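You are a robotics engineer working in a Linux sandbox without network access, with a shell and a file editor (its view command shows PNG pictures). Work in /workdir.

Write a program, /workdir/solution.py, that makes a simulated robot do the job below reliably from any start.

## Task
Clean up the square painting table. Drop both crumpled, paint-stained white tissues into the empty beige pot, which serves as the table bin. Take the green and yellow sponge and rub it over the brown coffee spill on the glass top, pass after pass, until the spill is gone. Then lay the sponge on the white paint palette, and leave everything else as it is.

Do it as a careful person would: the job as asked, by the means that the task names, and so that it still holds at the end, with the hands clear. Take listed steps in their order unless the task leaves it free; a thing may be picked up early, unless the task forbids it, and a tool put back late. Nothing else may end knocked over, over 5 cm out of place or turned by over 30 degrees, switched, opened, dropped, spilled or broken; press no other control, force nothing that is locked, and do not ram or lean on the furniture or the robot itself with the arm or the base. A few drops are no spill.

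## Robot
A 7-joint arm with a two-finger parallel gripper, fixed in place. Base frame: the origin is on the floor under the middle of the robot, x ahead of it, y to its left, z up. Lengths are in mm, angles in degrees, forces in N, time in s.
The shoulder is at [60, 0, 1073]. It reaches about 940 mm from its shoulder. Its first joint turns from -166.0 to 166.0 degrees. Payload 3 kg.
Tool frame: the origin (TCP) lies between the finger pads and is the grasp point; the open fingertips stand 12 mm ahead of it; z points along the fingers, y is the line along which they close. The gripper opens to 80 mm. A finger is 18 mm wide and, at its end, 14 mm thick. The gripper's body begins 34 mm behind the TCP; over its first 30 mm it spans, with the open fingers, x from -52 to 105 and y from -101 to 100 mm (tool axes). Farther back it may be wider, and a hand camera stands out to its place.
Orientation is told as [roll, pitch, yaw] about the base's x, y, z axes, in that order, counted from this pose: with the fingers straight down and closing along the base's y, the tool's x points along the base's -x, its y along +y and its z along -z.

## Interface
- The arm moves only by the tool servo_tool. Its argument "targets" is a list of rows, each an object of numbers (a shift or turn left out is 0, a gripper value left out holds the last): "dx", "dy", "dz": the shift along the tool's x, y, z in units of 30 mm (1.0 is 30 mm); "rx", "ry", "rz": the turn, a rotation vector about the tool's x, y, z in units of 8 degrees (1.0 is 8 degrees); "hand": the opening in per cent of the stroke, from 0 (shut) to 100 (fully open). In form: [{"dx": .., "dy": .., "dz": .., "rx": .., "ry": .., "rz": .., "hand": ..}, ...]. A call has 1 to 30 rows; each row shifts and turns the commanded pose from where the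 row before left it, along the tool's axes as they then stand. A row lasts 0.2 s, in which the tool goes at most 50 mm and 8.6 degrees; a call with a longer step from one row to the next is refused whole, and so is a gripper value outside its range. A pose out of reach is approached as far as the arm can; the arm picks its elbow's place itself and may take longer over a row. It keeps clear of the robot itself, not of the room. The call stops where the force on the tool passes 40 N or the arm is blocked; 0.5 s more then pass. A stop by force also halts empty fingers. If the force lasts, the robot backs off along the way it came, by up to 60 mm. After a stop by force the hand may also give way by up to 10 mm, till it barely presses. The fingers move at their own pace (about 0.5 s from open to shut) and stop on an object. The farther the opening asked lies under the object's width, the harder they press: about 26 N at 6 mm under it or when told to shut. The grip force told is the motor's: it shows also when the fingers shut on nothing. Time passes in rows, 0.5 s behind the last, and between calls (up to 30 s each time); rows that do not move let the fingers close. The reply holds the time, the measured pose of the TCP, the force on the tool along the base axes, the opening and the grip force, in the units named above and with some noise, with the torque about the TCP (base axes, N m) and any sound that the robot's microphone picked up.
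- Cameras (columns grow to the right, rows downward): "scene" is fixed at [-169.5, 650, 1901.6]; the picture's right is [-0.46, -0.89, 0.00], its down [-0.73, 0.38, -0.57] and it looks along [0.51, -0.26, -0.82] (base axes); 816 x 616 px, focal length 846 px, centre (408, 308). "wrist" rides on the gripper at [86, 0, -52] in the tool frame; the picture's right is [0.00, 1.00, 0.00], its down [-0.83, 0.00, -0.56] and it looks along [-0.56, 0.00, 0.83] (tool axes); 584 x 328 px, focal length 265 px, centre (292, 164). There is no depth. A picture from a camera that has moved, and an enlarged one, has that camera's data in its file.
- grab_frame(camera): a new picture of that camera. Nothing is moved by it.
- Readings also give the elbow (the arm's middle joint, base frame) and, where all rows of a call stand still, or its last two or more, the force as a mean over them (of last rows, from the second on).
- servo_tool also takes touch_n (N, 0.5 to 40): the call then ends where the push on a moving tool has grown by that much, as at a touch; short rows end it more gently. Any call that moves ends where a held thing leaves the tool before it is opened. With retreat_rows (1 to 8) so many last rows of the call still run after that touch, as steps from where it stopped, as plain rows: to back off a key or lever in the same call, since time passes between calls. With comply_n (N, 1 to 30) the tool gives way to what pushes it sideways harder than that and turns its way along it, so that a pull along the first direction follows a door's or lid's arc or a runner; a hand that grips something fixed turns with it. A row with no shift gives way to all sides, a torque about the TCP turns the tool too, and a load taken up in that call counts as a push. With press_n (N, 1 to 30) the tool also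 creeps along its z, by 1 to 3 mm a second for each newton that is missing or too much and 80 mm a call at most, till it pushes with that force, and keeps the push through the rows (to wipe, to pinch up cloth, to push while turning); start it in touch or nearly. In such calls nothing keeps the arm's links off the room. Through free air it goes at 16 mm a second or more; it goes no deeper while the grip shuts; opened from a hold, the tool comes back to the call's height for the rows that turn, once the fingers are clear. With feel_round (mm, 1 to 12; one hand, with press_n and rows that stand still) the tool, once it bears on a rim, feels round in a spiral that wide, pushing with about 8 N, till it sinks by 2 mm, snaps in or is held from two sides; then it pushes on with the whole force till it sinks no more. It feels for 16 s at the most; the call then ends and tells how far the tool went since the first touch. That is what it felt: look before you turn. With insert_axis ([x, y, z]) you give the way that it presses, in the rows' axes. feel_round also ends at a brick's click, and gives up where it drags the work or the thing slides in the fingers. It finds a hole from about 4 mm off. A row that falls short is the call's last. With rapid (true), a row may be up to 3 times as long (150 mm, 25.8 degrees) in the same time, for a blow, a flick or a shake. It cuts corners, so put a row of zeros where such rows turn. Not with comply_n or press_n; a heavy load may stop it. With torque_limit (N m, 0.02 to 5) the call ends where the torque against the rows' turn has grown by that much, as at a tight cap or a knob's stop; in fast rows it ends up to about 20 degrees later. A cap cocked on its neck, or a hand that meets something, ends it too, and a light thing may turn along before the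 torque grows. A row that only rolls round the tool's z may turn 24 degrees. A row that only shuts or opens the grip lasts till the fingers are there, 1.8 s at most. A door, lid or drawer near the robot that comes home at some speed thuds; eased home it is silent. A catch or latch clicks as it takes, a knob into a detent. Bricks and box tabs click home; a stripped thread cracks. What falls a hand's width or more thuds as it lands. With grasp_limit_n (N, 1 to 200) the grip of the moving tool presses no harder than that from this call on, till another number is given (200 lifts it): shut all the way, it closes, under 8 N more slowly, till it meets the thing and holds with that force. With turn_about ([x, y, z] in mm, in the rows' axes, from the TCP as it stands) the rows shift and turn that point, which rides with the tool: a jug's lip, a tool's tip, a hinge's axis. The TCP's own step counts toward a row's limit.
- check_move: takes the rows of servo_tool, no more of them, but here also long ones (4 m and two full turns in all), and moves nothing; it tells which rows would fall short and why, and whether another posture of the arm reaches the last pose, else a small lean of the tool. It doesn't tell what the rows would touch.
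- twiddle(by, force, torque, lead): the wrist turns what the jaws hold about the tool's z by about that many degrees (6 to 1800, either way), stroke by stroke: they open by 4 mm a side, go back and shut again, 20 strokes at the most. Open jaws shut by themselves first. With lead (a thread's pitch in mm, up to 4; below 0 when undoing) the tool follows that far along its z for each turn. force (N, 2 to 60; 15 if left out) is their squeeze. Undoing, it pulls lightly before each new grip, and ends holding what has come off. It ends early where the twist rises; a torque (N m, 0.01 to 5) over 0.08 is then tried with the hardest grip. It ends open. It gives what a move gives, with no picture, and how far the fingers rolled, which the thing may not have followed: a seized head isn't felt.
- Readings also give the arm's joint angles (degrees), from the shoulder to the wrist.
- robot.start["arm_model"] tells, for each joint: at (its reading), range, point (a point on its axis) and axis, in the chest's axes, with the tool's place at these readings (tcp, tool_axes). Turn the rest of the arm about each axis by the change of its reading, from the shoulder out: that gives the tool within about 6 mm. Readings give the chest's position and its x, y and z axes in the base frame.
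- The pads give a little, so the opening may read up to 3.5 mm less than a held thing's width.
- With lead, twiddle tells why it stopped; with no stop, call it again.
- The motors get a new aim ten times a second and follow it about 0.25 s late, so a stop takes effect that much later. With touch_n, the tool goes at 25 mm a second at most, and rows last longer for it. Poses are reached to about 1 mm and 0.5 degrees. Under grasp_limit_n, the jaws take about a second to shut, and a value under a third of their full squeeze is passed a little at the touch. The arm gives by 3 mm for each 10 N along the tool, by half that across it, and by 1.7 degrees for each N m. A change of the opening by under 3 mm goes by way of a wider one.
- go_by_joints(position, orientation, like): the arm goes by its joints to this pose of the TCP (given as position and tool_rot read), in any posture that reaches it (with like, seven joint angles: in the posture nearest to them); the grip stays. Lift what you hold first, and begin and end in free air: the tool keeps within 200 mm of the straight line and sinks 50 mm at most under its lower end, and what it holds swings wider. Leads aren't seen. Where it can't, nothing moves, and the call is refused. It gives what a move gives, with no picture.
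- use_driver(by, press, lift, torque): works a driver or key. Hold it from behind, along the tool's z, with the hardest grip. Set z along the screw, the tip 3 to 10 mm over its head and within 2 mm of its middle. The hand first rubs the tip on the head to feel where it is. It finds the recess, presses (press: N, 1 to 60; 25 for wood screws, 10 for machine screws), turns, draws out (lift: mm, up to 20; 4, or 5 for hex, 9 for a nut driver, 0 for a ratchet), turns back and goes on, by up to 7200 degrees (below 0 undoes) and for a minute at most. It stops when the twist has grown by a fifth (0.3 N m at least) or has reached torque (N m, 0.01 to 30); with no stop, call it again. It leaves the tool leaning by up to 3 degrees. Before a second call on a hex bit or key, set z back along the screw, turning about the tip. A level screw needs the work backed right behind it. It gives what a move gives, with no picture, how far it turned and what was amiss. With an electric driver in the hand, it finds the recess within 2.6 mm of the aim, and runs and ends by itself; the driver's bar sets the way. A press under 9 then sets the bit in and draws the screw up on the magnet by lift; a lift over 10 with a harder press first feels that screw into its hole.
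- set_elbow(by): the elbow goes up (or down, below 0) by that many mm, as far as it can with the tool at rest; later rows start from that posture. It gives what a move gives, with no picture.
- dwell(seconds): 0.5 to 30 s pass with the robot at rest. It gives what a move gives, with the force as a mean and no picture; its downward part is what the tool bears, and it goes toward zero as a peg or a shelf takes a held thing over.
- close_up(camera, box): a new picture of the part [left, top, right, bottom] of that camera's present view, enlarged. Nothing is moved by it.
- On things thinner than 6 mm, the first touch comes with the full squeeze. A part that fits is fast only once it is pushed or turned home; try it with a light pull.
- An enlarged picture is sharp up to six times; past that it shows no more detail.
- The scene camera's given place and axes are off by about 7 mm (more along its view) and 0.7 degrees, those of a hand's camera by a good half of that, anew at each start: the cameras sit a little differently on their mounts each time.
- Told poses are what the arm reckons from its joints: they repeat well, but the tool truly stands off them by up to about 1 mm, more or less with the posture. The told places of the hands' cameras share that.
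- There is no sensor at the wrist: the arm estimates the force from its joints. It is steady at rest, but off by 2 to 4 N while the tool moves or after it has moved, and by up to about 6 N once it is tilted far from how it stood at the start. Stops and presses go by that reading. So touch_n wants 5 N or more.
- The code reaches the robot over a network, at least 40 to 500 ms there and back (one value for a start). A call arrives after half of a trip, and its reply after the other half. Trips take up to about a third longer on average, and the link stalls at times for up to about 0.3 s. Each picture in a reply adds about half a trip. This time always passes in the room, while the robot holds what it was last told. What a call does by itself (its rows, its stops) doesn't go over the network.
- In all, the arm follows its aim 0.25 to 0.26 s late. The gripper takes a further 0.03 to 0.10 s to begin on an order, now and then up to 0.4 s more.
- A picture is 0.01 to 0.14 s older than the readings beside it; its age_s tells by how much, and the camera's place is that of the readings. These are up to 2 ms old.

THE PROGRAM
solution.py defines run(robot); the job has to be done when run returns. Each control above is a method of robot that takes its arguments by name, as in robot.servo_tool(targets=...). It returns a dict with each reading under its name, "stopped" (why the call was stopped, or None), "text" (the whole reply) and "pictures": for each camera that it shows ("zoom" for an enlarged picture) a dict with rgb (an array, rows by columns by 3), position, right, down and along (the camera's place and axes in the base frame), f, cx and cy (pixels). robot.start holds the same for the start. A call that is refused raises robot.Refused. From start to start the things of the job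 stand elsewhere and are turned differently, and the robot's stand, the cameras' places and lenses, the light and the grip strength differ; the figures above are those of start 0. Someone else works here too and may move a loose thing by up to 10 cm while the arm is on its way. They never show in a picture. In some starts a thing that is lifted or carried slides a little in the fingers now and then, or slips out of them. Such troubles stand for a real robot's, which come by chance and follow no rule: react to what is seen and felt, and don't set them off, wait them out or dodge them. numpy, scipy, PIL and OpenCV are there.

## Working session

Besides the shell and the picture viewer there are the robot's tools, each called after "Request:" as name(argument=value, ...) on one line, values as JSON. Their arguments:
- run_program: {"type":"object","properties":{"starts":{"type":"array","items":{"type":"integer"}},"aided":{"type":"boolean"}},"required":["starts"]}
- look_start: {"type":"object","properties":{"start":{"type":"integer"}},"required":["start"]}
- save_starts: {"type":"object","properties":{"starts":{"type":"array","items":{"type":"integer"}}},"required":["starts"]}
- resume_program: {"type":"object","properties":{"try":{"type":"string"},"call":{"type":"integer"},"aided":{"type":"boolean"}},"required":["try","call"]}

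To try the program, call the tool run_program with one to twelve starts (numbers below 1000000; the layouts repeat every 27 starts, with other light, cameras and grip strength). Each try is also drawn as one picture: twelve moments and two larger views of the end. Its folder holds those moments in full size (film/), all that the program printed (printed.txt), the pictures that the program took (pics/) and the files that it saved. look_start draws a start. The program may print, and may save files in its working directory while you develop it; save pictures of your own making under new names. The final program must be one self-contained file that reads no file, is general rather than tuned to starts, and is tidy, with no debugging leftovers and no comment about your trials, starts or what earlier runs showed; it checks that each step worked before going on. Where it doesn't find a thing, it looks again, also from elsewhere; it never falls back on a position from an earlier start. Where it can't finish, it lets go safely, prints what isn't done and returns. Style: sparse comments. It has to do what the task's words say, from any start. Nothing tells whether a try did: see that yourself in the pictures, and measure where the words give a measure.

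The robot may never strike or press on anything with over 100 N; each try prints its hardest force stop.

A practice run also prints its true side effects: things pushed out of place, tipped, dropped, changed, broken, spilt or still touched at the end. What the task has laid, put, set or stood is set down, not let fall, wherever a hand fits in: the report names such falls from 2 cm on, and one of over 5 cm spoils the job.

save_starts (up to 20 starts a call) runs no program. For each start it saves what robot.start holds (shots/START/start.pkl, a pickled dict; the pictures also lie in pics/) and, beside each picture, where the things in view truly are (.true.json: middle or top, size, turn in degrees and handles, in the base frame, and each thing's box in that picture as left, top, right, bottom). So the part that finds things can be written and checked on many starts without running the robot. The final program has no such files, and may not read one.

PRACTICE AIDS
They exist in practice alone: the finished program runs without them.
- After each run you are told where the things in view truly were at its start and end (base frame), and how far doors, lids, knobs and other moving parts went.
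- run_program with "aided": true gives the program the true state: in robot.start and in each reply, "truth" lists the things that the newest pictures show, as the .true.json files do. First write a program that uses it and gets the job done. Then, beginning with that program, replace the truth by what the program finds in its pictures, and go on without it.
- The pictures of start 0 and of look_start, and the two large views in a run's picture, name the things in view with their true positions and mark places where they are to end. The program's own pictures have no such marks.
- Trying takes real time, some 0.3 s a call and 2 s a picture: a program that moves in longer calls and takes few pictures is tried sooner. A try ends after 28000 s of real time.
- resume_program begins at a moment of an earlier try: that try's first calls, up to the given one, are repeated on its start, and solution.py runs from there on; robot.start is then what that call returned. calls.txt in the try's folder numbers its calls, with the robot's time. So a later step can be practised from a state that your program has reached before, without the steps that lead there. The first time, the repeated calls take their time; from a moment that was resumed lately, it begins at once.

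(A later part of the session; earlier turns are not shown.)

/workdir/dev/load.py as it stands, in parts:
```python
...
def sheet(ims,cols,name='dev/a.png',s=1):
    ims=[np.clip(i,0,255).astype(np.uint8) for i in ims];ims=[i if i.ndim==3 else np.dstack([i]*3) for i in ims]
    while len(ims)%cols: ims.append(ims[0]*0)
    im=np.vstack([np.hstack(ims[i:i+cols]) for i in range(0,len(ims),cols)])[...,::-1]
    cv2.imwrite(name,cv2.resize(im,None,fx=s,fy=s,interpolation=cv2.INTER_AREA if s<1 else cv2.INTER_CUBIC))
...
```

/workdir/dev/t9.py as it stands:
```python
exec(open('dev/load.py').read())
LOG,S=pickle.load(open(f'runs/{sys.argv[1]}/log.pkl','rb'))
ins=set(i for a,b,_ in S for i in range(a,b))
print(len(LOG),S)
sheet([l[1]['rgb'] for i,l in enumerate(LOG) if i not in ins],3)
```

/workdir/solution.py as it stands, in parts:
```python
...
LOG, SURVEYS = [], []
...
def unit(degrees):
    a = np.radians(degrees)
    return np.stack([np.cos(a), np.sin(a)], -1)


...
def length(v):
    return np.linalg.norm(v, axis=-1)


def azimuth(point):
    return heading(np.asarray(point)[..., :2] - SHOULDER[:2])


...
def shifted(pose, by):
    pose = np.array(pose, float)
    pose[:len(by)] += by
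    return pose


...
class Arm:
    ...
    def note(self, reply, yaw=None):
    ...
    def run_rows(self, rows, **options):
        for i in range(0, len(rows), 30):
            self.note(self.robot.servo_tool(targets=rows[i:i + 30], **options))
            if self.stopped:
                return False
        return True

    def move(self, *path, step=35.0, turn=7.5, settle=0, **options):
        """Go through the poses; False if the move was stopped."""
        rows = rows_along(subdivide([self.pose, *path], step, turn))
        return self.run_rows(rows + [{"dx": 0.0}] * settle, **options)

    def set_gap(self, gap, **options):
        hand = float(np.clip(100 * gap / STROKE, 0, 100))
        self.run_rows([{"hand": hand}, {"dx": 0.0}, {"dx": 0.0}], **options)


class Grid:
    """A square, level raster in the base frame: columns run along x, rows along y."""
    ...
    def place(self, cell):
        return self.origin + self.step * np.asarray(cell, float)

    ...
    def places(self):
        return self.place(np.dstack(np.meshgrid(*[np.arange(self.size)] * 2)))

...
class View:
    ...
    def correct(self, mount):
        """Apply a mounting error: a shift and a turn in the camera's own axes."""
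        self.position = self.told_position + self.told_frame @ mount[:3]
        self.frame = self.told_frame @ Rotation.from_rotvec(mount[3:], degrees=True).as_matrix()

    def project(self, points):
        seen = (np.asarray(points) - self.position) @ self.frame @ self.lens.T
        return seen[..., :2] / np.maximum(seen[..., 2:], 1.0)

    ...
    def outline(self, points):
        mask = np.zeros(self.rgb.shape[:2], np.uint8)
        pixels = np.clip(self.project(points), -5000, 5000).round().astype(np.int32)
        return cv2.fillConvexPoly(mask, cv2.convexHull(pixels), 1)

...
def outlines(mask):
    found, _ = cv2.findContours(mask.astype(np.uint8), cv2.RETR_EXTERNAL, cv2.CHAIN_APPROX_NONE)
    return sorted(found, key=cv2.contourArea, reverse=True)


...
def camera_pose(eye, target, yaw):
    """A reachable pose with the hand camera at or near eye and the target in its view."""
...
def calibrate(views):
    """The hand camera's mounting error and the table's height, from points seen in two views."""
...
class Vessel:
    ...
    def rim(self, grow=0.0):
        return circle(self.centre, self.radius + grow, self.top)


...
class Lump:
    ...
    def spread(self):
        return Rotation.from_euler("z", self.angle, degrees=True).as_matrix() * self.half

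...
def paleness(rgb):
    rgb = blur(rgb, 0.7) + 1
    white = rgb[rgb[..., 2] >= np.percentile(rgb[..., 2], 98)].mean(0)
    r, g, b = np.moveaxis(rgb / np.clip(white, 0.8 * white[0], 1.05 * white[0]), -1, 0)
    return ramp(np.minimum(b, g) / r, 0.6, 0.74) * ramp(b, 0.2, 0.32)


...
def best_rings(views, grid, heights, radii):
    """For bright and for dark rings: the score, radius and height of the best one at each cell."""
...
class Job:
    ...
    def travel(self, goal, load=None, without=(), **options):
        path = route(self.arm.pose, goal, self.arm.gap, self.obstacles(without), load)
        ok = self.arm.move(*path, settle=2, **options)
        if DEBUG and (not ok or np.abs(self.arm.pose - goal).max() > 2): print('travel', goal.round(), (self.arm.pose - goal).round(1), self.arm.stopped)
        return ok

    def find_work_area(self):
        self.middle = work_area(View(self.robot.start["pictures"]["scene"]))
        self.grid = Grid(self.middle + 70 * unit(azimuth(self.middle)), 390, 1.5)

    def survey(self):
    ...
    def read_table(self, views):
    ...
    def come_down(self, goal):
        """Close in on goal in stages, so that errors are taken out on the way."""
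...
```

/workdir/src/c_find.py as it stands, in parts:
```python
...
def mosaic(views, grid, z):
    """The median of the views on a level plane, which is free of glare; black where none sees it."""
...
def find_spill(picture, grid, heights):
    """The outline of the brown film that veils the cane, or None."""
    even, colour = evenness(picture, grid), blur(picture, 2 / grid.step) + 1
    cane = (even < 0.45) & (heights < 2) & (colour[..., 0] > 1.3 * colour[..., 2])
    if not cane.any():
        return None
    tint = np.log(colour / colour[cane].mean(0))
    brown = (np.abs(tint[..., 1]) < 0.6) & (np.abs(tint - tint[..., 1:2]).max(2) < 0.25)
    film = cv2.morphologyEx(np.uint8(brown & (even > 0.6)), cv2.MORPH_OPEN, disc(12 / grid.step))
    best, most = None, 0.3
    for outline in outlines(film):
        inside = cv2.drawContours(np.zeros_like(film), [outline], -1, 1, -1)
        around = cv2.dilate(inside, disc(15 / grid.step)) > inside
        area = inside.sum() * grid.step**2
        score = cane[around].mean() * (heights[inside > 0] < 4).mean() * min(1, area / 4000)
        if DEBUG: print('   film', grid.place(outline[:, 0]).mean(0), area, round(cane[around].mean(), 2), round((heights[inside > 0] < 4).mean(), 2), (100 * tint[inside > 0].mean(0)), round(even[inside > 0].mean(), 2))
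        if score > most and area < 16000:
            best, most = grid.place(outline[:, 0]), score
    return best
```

View /workdir/dev/a.png

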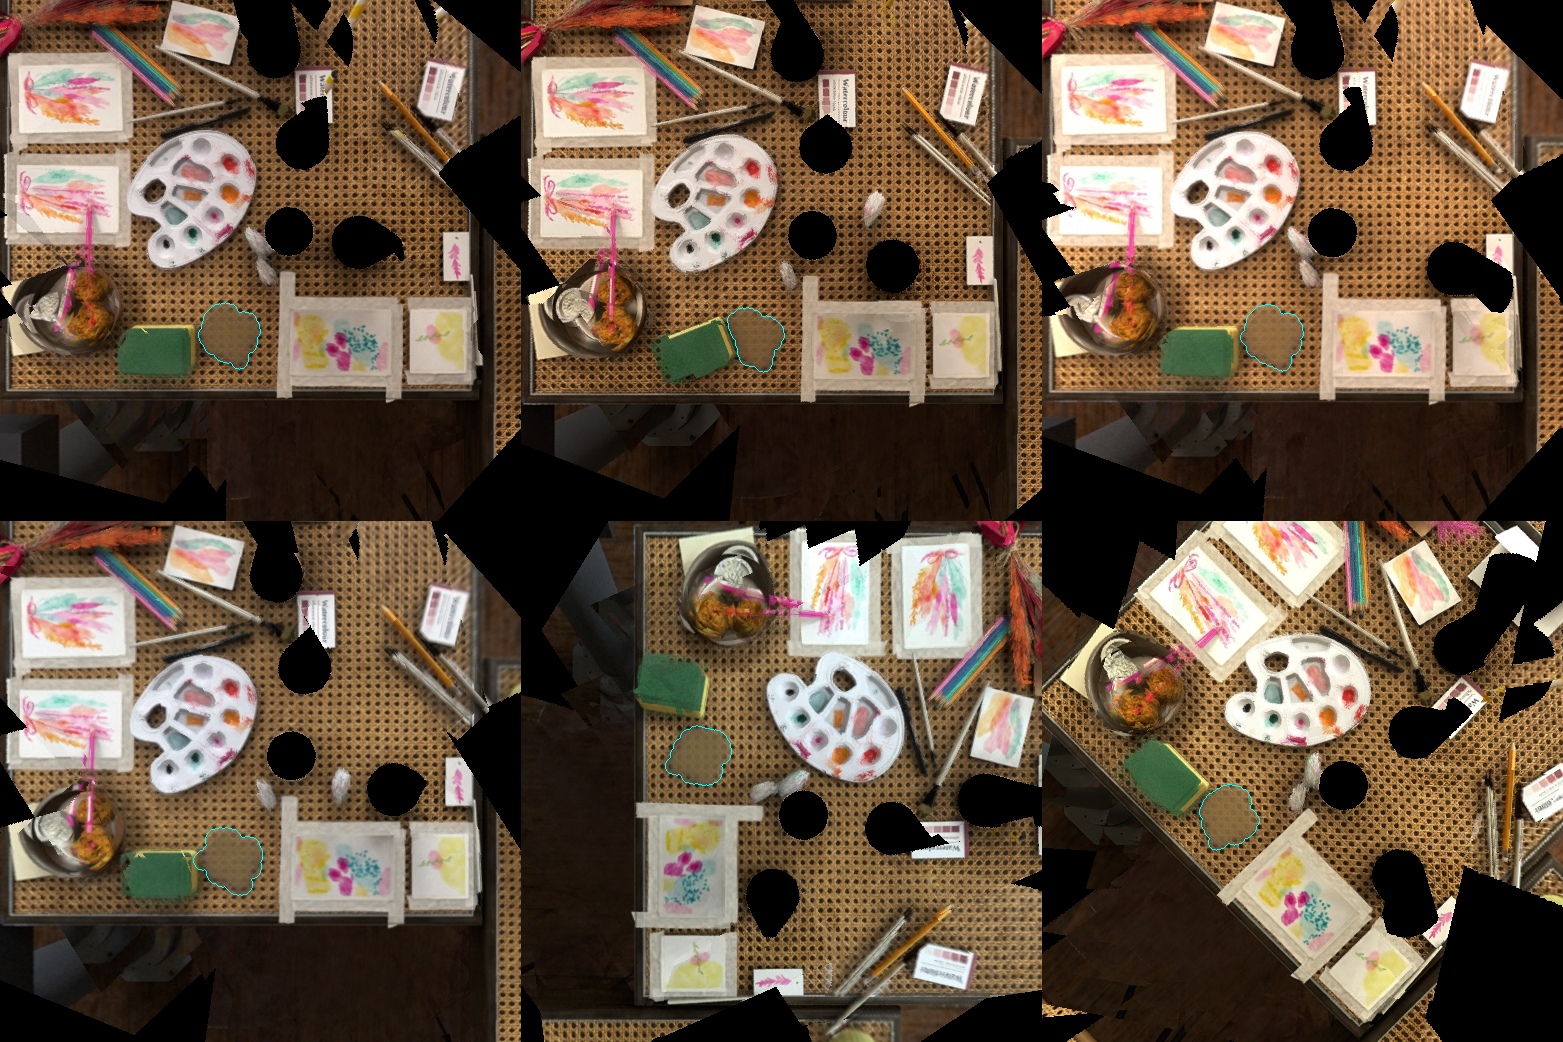

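```bash
cd /workdir && sed -i 's/cane = (even < 0.45)/cane = (even < 0.55)/; s/brown \& (even > 0.6))/brown \& (even > 0.66))/; s/best, most = None, 0.3$/best, most = None, 0.15/' src/c_find.py && cat > dev/run_w.py <<'E'
import pickle
def run(robot):
    job=Job(robot);a=job.arm
    ph=job.photograph
    def p2():
        print('  q',np.round(a.reply['joint angles']),a.pose.round());return ph()
    job.photograph=p2
    try:
        job.find_work_area();job.survey()
        job.photograph=ph
        z=job.table;S=job.sponge
        sp=find_spill(mosaic(job.views,job.grid,z-3),job.grid,job.heights)
        c=(sp.min(0)+sp.max(0))/2;print(c,sp.max(0)-sp.min(0))
        yaw=(S.angle-azimuth(S.centre)+45)%180-45+azimuth(S.centre)
        g=np.r_[S.centre[:2],z+21,0,0,yaw]
        job.travel(shifted(g,[0,0,80]));ph()
        job.come_down(g)
        for f in (6,10,15,20):
            a.set_gap(0,grasp_limit_n=f);print(f,a.gap,a.reply['finger_force']);ph()
        a.move(shifted(g,[0,0,40]),step=10);print(a.gap,a.force)
        look=camera_pose(np.r_[c,z+200],np.r_[c,z],yaw);look=np.r_[c+10*unit(yaw),z+130,0,0,yaw]
        a.move(look,settle=2);ph()
        for i,n in enumerate((3,3,6,6,6,6)):
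            s=np.r_[c-30*unit(yaw+90),z+26,0,0,yaw]
            a.move(s,settle=2);f0=a.force
            a.run_rows([{'dx':0.}]*8,press_n=n);print('press',n,a.pose[2]-z,f0,a.force,a.stopped)
            a.move(shifted(a.pose,60*unit(yaw+90)),step=10,press_n=n);print('  end',a.pose-s,a.force,a.gap,a.stopped)
            if i==0: print(a.reply['text'])
            ph()
            a.move(shifted(a.pose,[0,0,30]),look,settle=2);ph()
        print(robot.check_move(targets=[{'dz':-1}]))
    finally: pickle.dump((LOG,SURVEYS),open('log.pkl','wb'))
E
cat src/*.py dev/run_w.py > solution.py
```

```text
(no output)
```

Request:
run_program(starts=[0])

```text
start 0: the program ran to its end; ended at 116 s after 82 calls; force stops 0; side effects: sponge is still touched; picture: runs/007_start0/film.png
truly, at the start (base frame, mm): crumpled tissue middle [523.0, 503.0, 762.0]; brush pot middle [674.0, 504.0, 800.0], turned -150.0 degrees; crumpled tissue middle [533.0, 461.0, 763.0]; sponge middle [385.0, 350.0, 766.0]; used palette middle [425.0, 567.0, 754.0], turned -90.0 degrees; lentil doughnut middle [286.0, 390.0, 767.0]
truly, at the end (base frame, mm): crumpled tissue middle [523.0, 503.0, 762.0]; brush pot middle [674.0, 504.0, 800.0], turned -150.0 degrees; crumpled tissue middle [533.0, 461.0, 763.0]; sponge middle [471.0, 365.0, 871.0]; used palette middle [425.0, 567.0, 754.0], turned -90.0 degrees; bottom tape on the garden painting middle [565.0, 367.0, 751.0], turned -92.0 degrees; ribbed glass middle [570.0, 522.0, 821.0], turned -90.0 degrees; garden painting middle [647.0, 357.0, 750.0], turned -90.0 degrees; lentil doughnut middle [286.0, 390.0, 767.0]; left tape on the garden painting middle [653.0, 412.0, 750.0], turned 0.0 degrees;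 lentil doughnut middle [284.0, 441.0, 766.0]; steel bowl middle [267.0, 415.0, 766.0], turned -90.0 degrees; magenta pencil middle [283.0, 490.0, 780.0], turned 97.0 degrees; chutney cup middle [237.0, 419.0, 771.0], turned -90.0 degrees; top tape on the unfinished painting middle [323.0, 571.0, 751.0], turned -90.0 degrees; top tape on the garden painting middle [728.0, 340.0, 751.0], turned -91.0 degrees
 20.   17.  221.]
  q [ -22.   31.   63.  110.  -43.   37. -157.] [ 609.  397. 1023.   17.   15.  220.]
  q [   5.   51.   52.   71.  -44.   58. -163.] [ 686.  492. 1029.   13.   12.  221.]
  q [  12.   47.   51.   79.  -48.   53. -150.] [ 598.  572. 1026.   16.   13.  220.]
  q [  22.   47.   49.   80.  -54.   50. -137.] [ 509.  652. 1022.   19.   16.  220.]
  q [  35.   50.   46.   73.  -58.   52. -128.] [ 420.  730. 1019.   21.   18.  220.]
  q [  18.   47.   54.   69.  -37.   82. -152.] [ 514.  571. 1054.    0.   -0.  220.]
calib [-3.   0.9 -5.9  0.2 -0.1  0.1] 751.4
   cand [533.3 461.6] [122.8  23.4  12.6] 0.74 22.0 8.0
   cand [519.3 506.7] [130.7  26.6  11.6] 0.7 24.0 8.0
   cand [228.4 420.4] [67.4 25.1 12.9] 0.5 30.0 32.0
   cand [192.7 430.9] [96.8 22.6 13.6] 0.42 34.0 2.0
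   sponge [63. 93.]
   film [482.8 367.2] 6318.0 0.62 0.98 [-1.8  5.9 13.9] 0.87
[482.2 365.9] [88.5 99. ]
  down [-0.8 -0.3 -0.1  0.   0.   0. ] [ 0.4 -1.3  2. ] [ -82.  -29.  135.  138.   46.   29. -165.] None
  down [0.5 0.2 0.5 0.  0.  0. ] [-0.2 -0.6  0.3] [ -86.  -34.  141.  136.   52.   26. -169.] None
6 55.4 3.7
10 45.9 6.2
15 35.3 8.8
20 26.6 15.0
25.5 [-0.1 -1.7 -0.6]
press 3 23.37687811085152 [0.6 0.1 1.1] [ 0.4 -0.4  2. ] None
  end [ -0.1 -59.4  -4.1   0.   -0.2   0.1] [0.1 1.1 1.6] 25.5 None
clock: 75.2
position: [482.1, 336.5, 773.3]
tool_rot: [0.2, 0.0, -179.9]
contact_force: [0.1, 1.1, 1.6]
wrist_torque: [-0.14, 0.13, 0.09]
finger_gap: 25.5
finger_force: 16.0
joint angles: [-96.8, -41.0, 139.0, 123.8, 50.4, 33.8, -175.3]
elbow: [144.0, 246.0, 1271.0]
joints allow a turn about the tool's z of: [300.0, -50.0]
chest position: [-0.1, -0.1, 1073.2]
chest axes: [[1.0, 0.0, 0.0], [0.0, 1.0, 0.0], [0.0, 0.0, 1.0]]
press 3 23.776878110851612 [ 1.  -0.2  1.2] [ 0.9 -0.8  2.1] None
  end [  0.1 -59.5  -4.    0.1   0.2   0. ] [0.  0.6 0.8] 25.5 None
press 6 20.37687811085152 [ 0.9 -0.9  0.6] [ 0.  -0.6  3.9] None
  end [  0.1 -58.9  -6.7  -0.1  -0.    0.1] [1.2 1.8 5.8] 25.8 None
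press 6 19.276878110851612 [ 1.  -0.2 -0.4] [-0.7 -0.8  5.6] None
  end [  1.1 -58.6  -7.    0.    0.3   0. ] [0.2 3.6 5.7] 25.8 None
press 6 20.476878110851544 [ 1.  -1.1  1.3] [ 1.3 -1.   3.4] None
  end [ -0.6 -59.5  -6.9  -0.3  -0.1   0. ] [-0.5  2.5  5. ] 25.8 None
press 6 19.976878110851544 [-0.2 -1.2  1. ] [-0.3 -1.2  3.8] None
  end [  0.1 -58.9  -7.1   0.    0.2   0. ] [0.6 1.6 4.6] 25.8 None
{'stopped': None, 'text': 'every row is in reach', 'every row is in reach': '', 'pictures': {}}
```

```bash
cd /workdir && head -15 runs/007_start0/printed.txt; python3 dev/t9.py 007_start0; python3 -c "
import cv2;i=cv2.imread('dev/a.png');cv2.imwrite('dev/a.png',cv2.resize(i,None,fx=.85,fy=.85,interpolation=cv2.INTER_AREA))"
```

```text
  q [ 38.   7.  13. 113.  -2.  62.   1.] [ 429.  446. 1051.   -1.   -1.   50.]
  q [ 29.  15.  16. 103.  -9.  63. -86.] [ 517.  428. 1048.    3.   -3.  135.]
  q [  21.   -3.   12.  140.   14.   15. -200.] [ 532.  301. 1019.   21.   18.  220.]
  q [  21.   -6.   24.  146.   -4.    7. -172.] [ 444.  382. 1016.   24.   20.  220.]
  q [   8.   -6.   46.  144.  -36.    7. -130.] [ 355.  461. 1014.   26.   23.  220.]
  q [  9.   4.  59. 134. -65.  21. -96.] [ 267.  542. 1011.   29.   25.  220.]
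  q [  20.   30.   53.  108.  -67.   39. -108.] [ 344.  636. 1014.   25.   21.  220.]
  q [   3.   25.   57.  115.  -57.   32. -124.] [ 432.  556. 1017.   23.   19.  220.]
  q [ -12.   26.   61.  116.  -48.   32. -142.] [ 521.  476. 1020.   20.   17.  221.]
  q [ -22.   31.   63.  110.  -43.   37. -157.] [ 609.  397. 1023.   17.   15.  220.]
  q [   5.   51.   52.   71.  -44.   58. -163.] [ 686.  492. 1029.   13.   12.  221.]
  q [  12.   47.   51.   79.  -48.   53. -150.] [ 598.  572. 1026.   16.   13.  220.]
  q [  22.   47.   49.   80.  -54.   50. -137.] [ 509.  652. 1022.   19.   16.  220.]
  q [  35.   50.   46.   73.  -58.   52. -128.] [ 420.  730. 1019.   21.   18.  220.]
  q [  18.   47.   54.   69.  -37.   82. -152.] [ 514.  571. 1054.    0.   -0.  220.]
33 [(0, 15, array([451.77, 472.51]))]
```

View /workdir/dev/a.png

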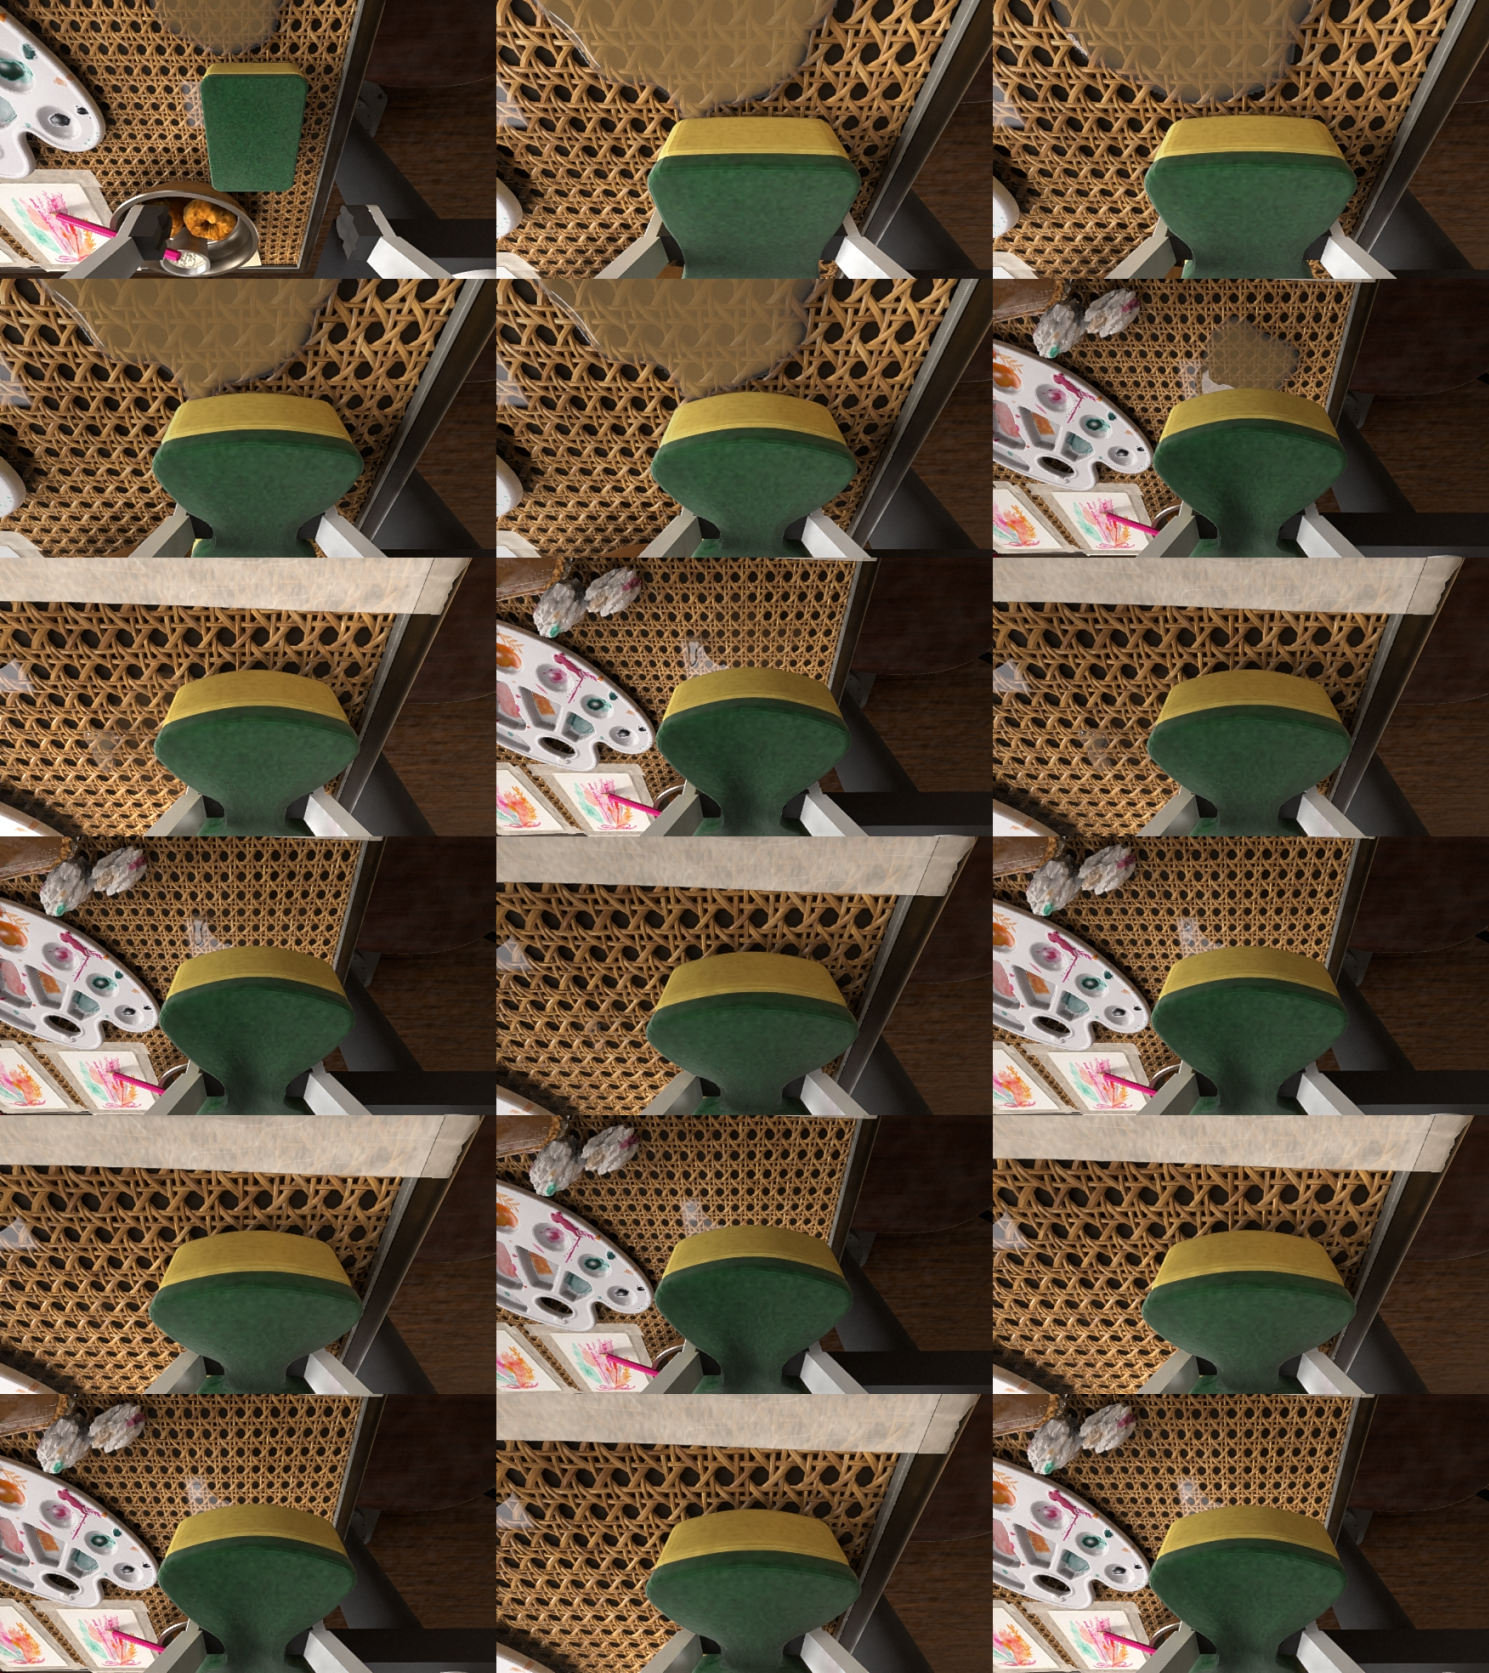

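```bash
cd /workdir && cat > dev/run_e.py <<'E'
import pickle
def run(robot):
    job=Job(robot);a=job.arm
    def p2():
        q=np.round(a.reply['joint angles']);p=a.pose;t=a.reply['clock']
        if abs(q[2])>15:
            a.note(robot.set_elbow(by=200))
            print('  q',q,np.round(a.reply['joint angles']),(a.pose-p).round(1),round(a.reply['clock']-t,1),a.stopped)
    job.photograph=p2
    job.find_work_area()
    try: job.survey()
    except AttributeError: pass
    print(a.reply['text'][-300:])
    a.note(robot.set_elbow(by=-60));print(a.reply['joint angles'],a.reply['clock'])
    q=list(a.reply['joint angles']);q[0]=float(azimuth(a.pose));q[2]=q[4]=0.;p=a.pose
    a.note(robot.go_by_joints(position=a.reply['position'],orientation=a.reply['tool_rot'],like=q));print(a.reply['joint angles'],a.reply['clock'],a.pose-p)
    print([j['range'] for j in robot.start['arm_model']['joints']])
E
cat src/*.py dev/run_e.py > solution.py
cat > dev/t12.py <<'E'
exec(open('dev/load.py').read())
DEBUG=False
ims=[]
for run in ('006_start0','006_start15'):
    LOG,S=pickle.load(open(f'runs/{run}/log.pkl','rb'))
    V=[View(l[1],l[0],l[2]) for l in LOG]
    m,z=calibrate(V[:15]);[v.correct(m) for v in V]
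    for a,b,mid in S:
        J=Job.__new__(Job);J.grid=Grid(mid+70*unit(azimuth(mid)),390,1.5);J.table=z
        DEBUG=True;J.read_table(V[a:b]);DEBUG=False
        v=V[b];im=v.rgb.copy();pale=paleness(v.rgb)
        ball=Rotation.random(200,random_state=0).apply([1,0,0])
        for t in J.tissues:
            r=[]
            for sh in ((0,0),(15,0),(-15,0),(0,15),(0,-15),(30,0),(-30,0),(0,30),(0,-30)):
                o=v.outline(t.centre+[*sh,0]+0.8*ball@t.spread().T);r.append(pale[o>0].mean())
                if sh==(0,0): cv2.drawContours(im,outlines(o),-1,(0,255,0))
            print(run,t.centre,np.array(r))
        ims+=[im,pale*255]
        v=V[b+3];p=J.pot;G=Grid(p.centre,150,1.5)
        R=best_rings([v],G,[p.top],[p.radius-2.3])[0,...,0]
        rc=np.unravel_index(R.argmax(),R.shape);best=G.place(rc[::-1])
        print('pot',best-p.centre,R.max(),R[length(G.places()-best)>12].max())
        im=v.rgb.copy();cv2.polylines(im,[v.project(p.rim()).round().astype(np.int32)],True,(0,255,0));ims.append(im)
sheet(ims,3,s=0.8)
E
python3 dev/t12.py
```

```text
   cand [533.2 461.7] [122.2  23.8  12.5] 0.73 22.0 8.0
   cand [519.7 506.7] [131.7  26.7  12. ] 0.68 24.0 8.0
   cand [230.5 408.1] [137.2  22.8  13.7] 0.49 32.0 32.0
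   cand [192.  427.3] [90.1 26.6 13.2] 0.42 34.0 0
   sponge [63. 93.]
006_start0 [533.21 461.68 763.78] [0.65 0.56 0.38 0.84 0.35 0.37 0.07 0.97 0.2 ]
006_start0 [519.66 506.74 763.78] [0.88 0.95 0.73 0.97 0.77 0.62 0.66 0.99 0.59]
pot [0. 0.] 0.6583251 0.2904754
   cand [518.4 504.6] [135.9  27.7  11.1] 0.69 24.0 8.0
   cand [256.6 873.4] [42.6 26.  12.2] 0.45 34.0 28.0
   sponge [63. 93.]
006_start0 [518.37 504.55 763.78] [0.47 0.8  0.14 0.62 0.08 0.62 0.11 0.22 0.13]
pot [0. 0.] 0.625341 0.25187644
   cand [583.2 461.8] [122.3  23.2  12.5] 0.69 22.0 10.0
   cand [569.7 506.8] [131.4  26.8  11.9] 0.69 24.0 8.0
   cand [281.2 403.2] [134.6  23.4  12.8] 0.48 34.0 24.0
   sponge [61.5 91.5]
006_start15 [569.74 506.83 762.77] [0.51 0.8  0.16 0.55 0.17 0.62 0.11 0.23 0.27]
pot [0. 0.] 0.54618174 0.24008761
   cand [596.4 471.2] [130.  22.  13.] 0.71 22.0 2.0
   sponge [63.  91.5]
006_start15 [596.39 471.17 762.77] [0.4  0.52 0.22 0.51 0.27 0.33 0.18 0.38 0.36]
pot [0. 0.] 0.5229889 0.22291496
```

Request:
run_program(starts=[0])

```text
start 0: the program crashed; ended at 50 s after 25 calls; force stops 0; side effects: none; picture: runs/008_start0/film.png
truly, at the start (base frame, mm): crumpled tissue middle [523.0, 503.0, 762.0]; brush pot middle [674.0, 504.0, 800.0], turned -150.0 degrees; crumpled tissue middle [533.0, 461.0, 763.0]; sponge middle [385.0, 350.0, 766.0]; used palette middle [425.0, 567.0, 754.0], turned -90.0 degrees; lentil doughnut middle [286.0, 390.0, 767.0]
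truly, at the end (base frame, mm): crumpled tissue middle [523.0, 503.0, 762.0]; brush pot middle [674.0, 504.0, 800.0], turned -150.0 degrees; crumpled tissue middle [533.0, 461.0, 763.0]; sponge middle [385.0, 350.0, 766.0]; used palette middle [425.0, 567.0, 754.0], turned -90.0 degrees; striped paper straw middle [605.0, 655.0, 852.0], turned -90.0 degrees; flared glass middle [590.0, 653.0, 824.0], turned -90.0 degrees; ribbed glass middle [570.0, 522.0, 821.0], turned -90.0 degrees; fineliner pen middle [453.0, 683.0, 755.0], turned -169.0 degrees; pen cap middle [403.0, 667.0, 755.0], turned -168.0 degrees; size one fine brush middle [421.0, 700.0, 753.0], turned 11.0 degrees; size sixteen flat brush middle [472.0, 745.0, 754.0], turned -27.0 degrees; rinse jar middle [548.0, 791.0, 798.0], turned -70.0 degrees; class card middle [608.0, 725.0, 750.0], turned -89.0 degrees; top tape on the unfinished painting middle [323.0, 571.0, 751.0], turned -90.0 degrees; magenta pencil middle [283.0, 490.0, 780.0], turned 97.0 degrees
  q [ 29.  15.  17. 103.  -9.  63. -86.] [ 29.  15.  17. 103.  -9.  63. -86.] [0. 0. 0. 0. 0. 0.] 0.8 None
  q [  21.   -6.   24.  146.   -3.    7. -172.] [  21.   -6.   24.  146.   -3.    7. -172.] [0.1 0.  0.  0.  0.  0. ] 0.9 None
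  q [   9.   -5.   45.  144.  -37.    8. -130.] [   9.   -5.   45.  144.  -37.    8. -130.] [0.1 0.  0.1 0.  0.  0. ] 0.8 None
  q [ 10.   4.  58. 134. -66.  21. -95.] [ 10.   4.  58. 134. -66.  21. -95.] [0. 0. 0. 0. 0. 0.] 0.9 None
  q [  20.   29.   52.  108.  -66.   38. -108.] [  39.   22.   30.  110.  -52.   30. -114.] [ 0.2 -0.3  0.4 -0.2  0.1  0.1] 1.4 None
  q [  24.   17.   32.  116.  -40.   25. -133.] [  24.   17.   32.  116.  -40.   25. -133.] [-0.1  0.1  0.   0.1 -0.1 -0. ] 0.9 None
  q [  10.   17.   37.  118.  -26.   24. -156.] [  10.   17.   37.  118.  -26.   24. -156.] [0.  0.1 0.  0.  0.  0. ] 0.9 None
  q [   1.   19.   36.  112.  -17.   30. -174.] [  26.   16.   10.  113.   -1.   29. -184.] [ 0.3 -0.5  0.1  0.1  0.1  0. ] 1.4 None
[0.04, 0.24, -0.1]
finger_gap: 80.1
finger_force: 0.0
joint angles: [45.4, 35.6, 8.9, 70.1, -5.3, 74.8, -166.5]
elbow: [227.1, 186.9, 1282.0]
joints allow a turn about the tool's z of: [300.0, -50.0]
chest position: [-0.1, -0.1, 1073.2]
chest axes: [[1.0, 0.0, 0.0], [0.0, 1.0, 0.0], [0.0, 0.0, 1.0]]
[12.2, 56.5, 71.1, 67.6, -52.2, 87.6, -147.1] 47.8
[37.9, 36.3, 19.8, 70.7, -11.9, 74.7, -163.3] 50.0 [ 0.1  0.  -0.1 -0.1  0.2  0.1]
Traceback (most recent call last):
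  File "solution.py", line 933, in run
    print([j['range'] for j in robot.start['arm_model']['joints']])
                               ~~~~~~~~~~~~~~~~~~~~~~~~^^^^^^^^^^
KeyError: 'joints'
```

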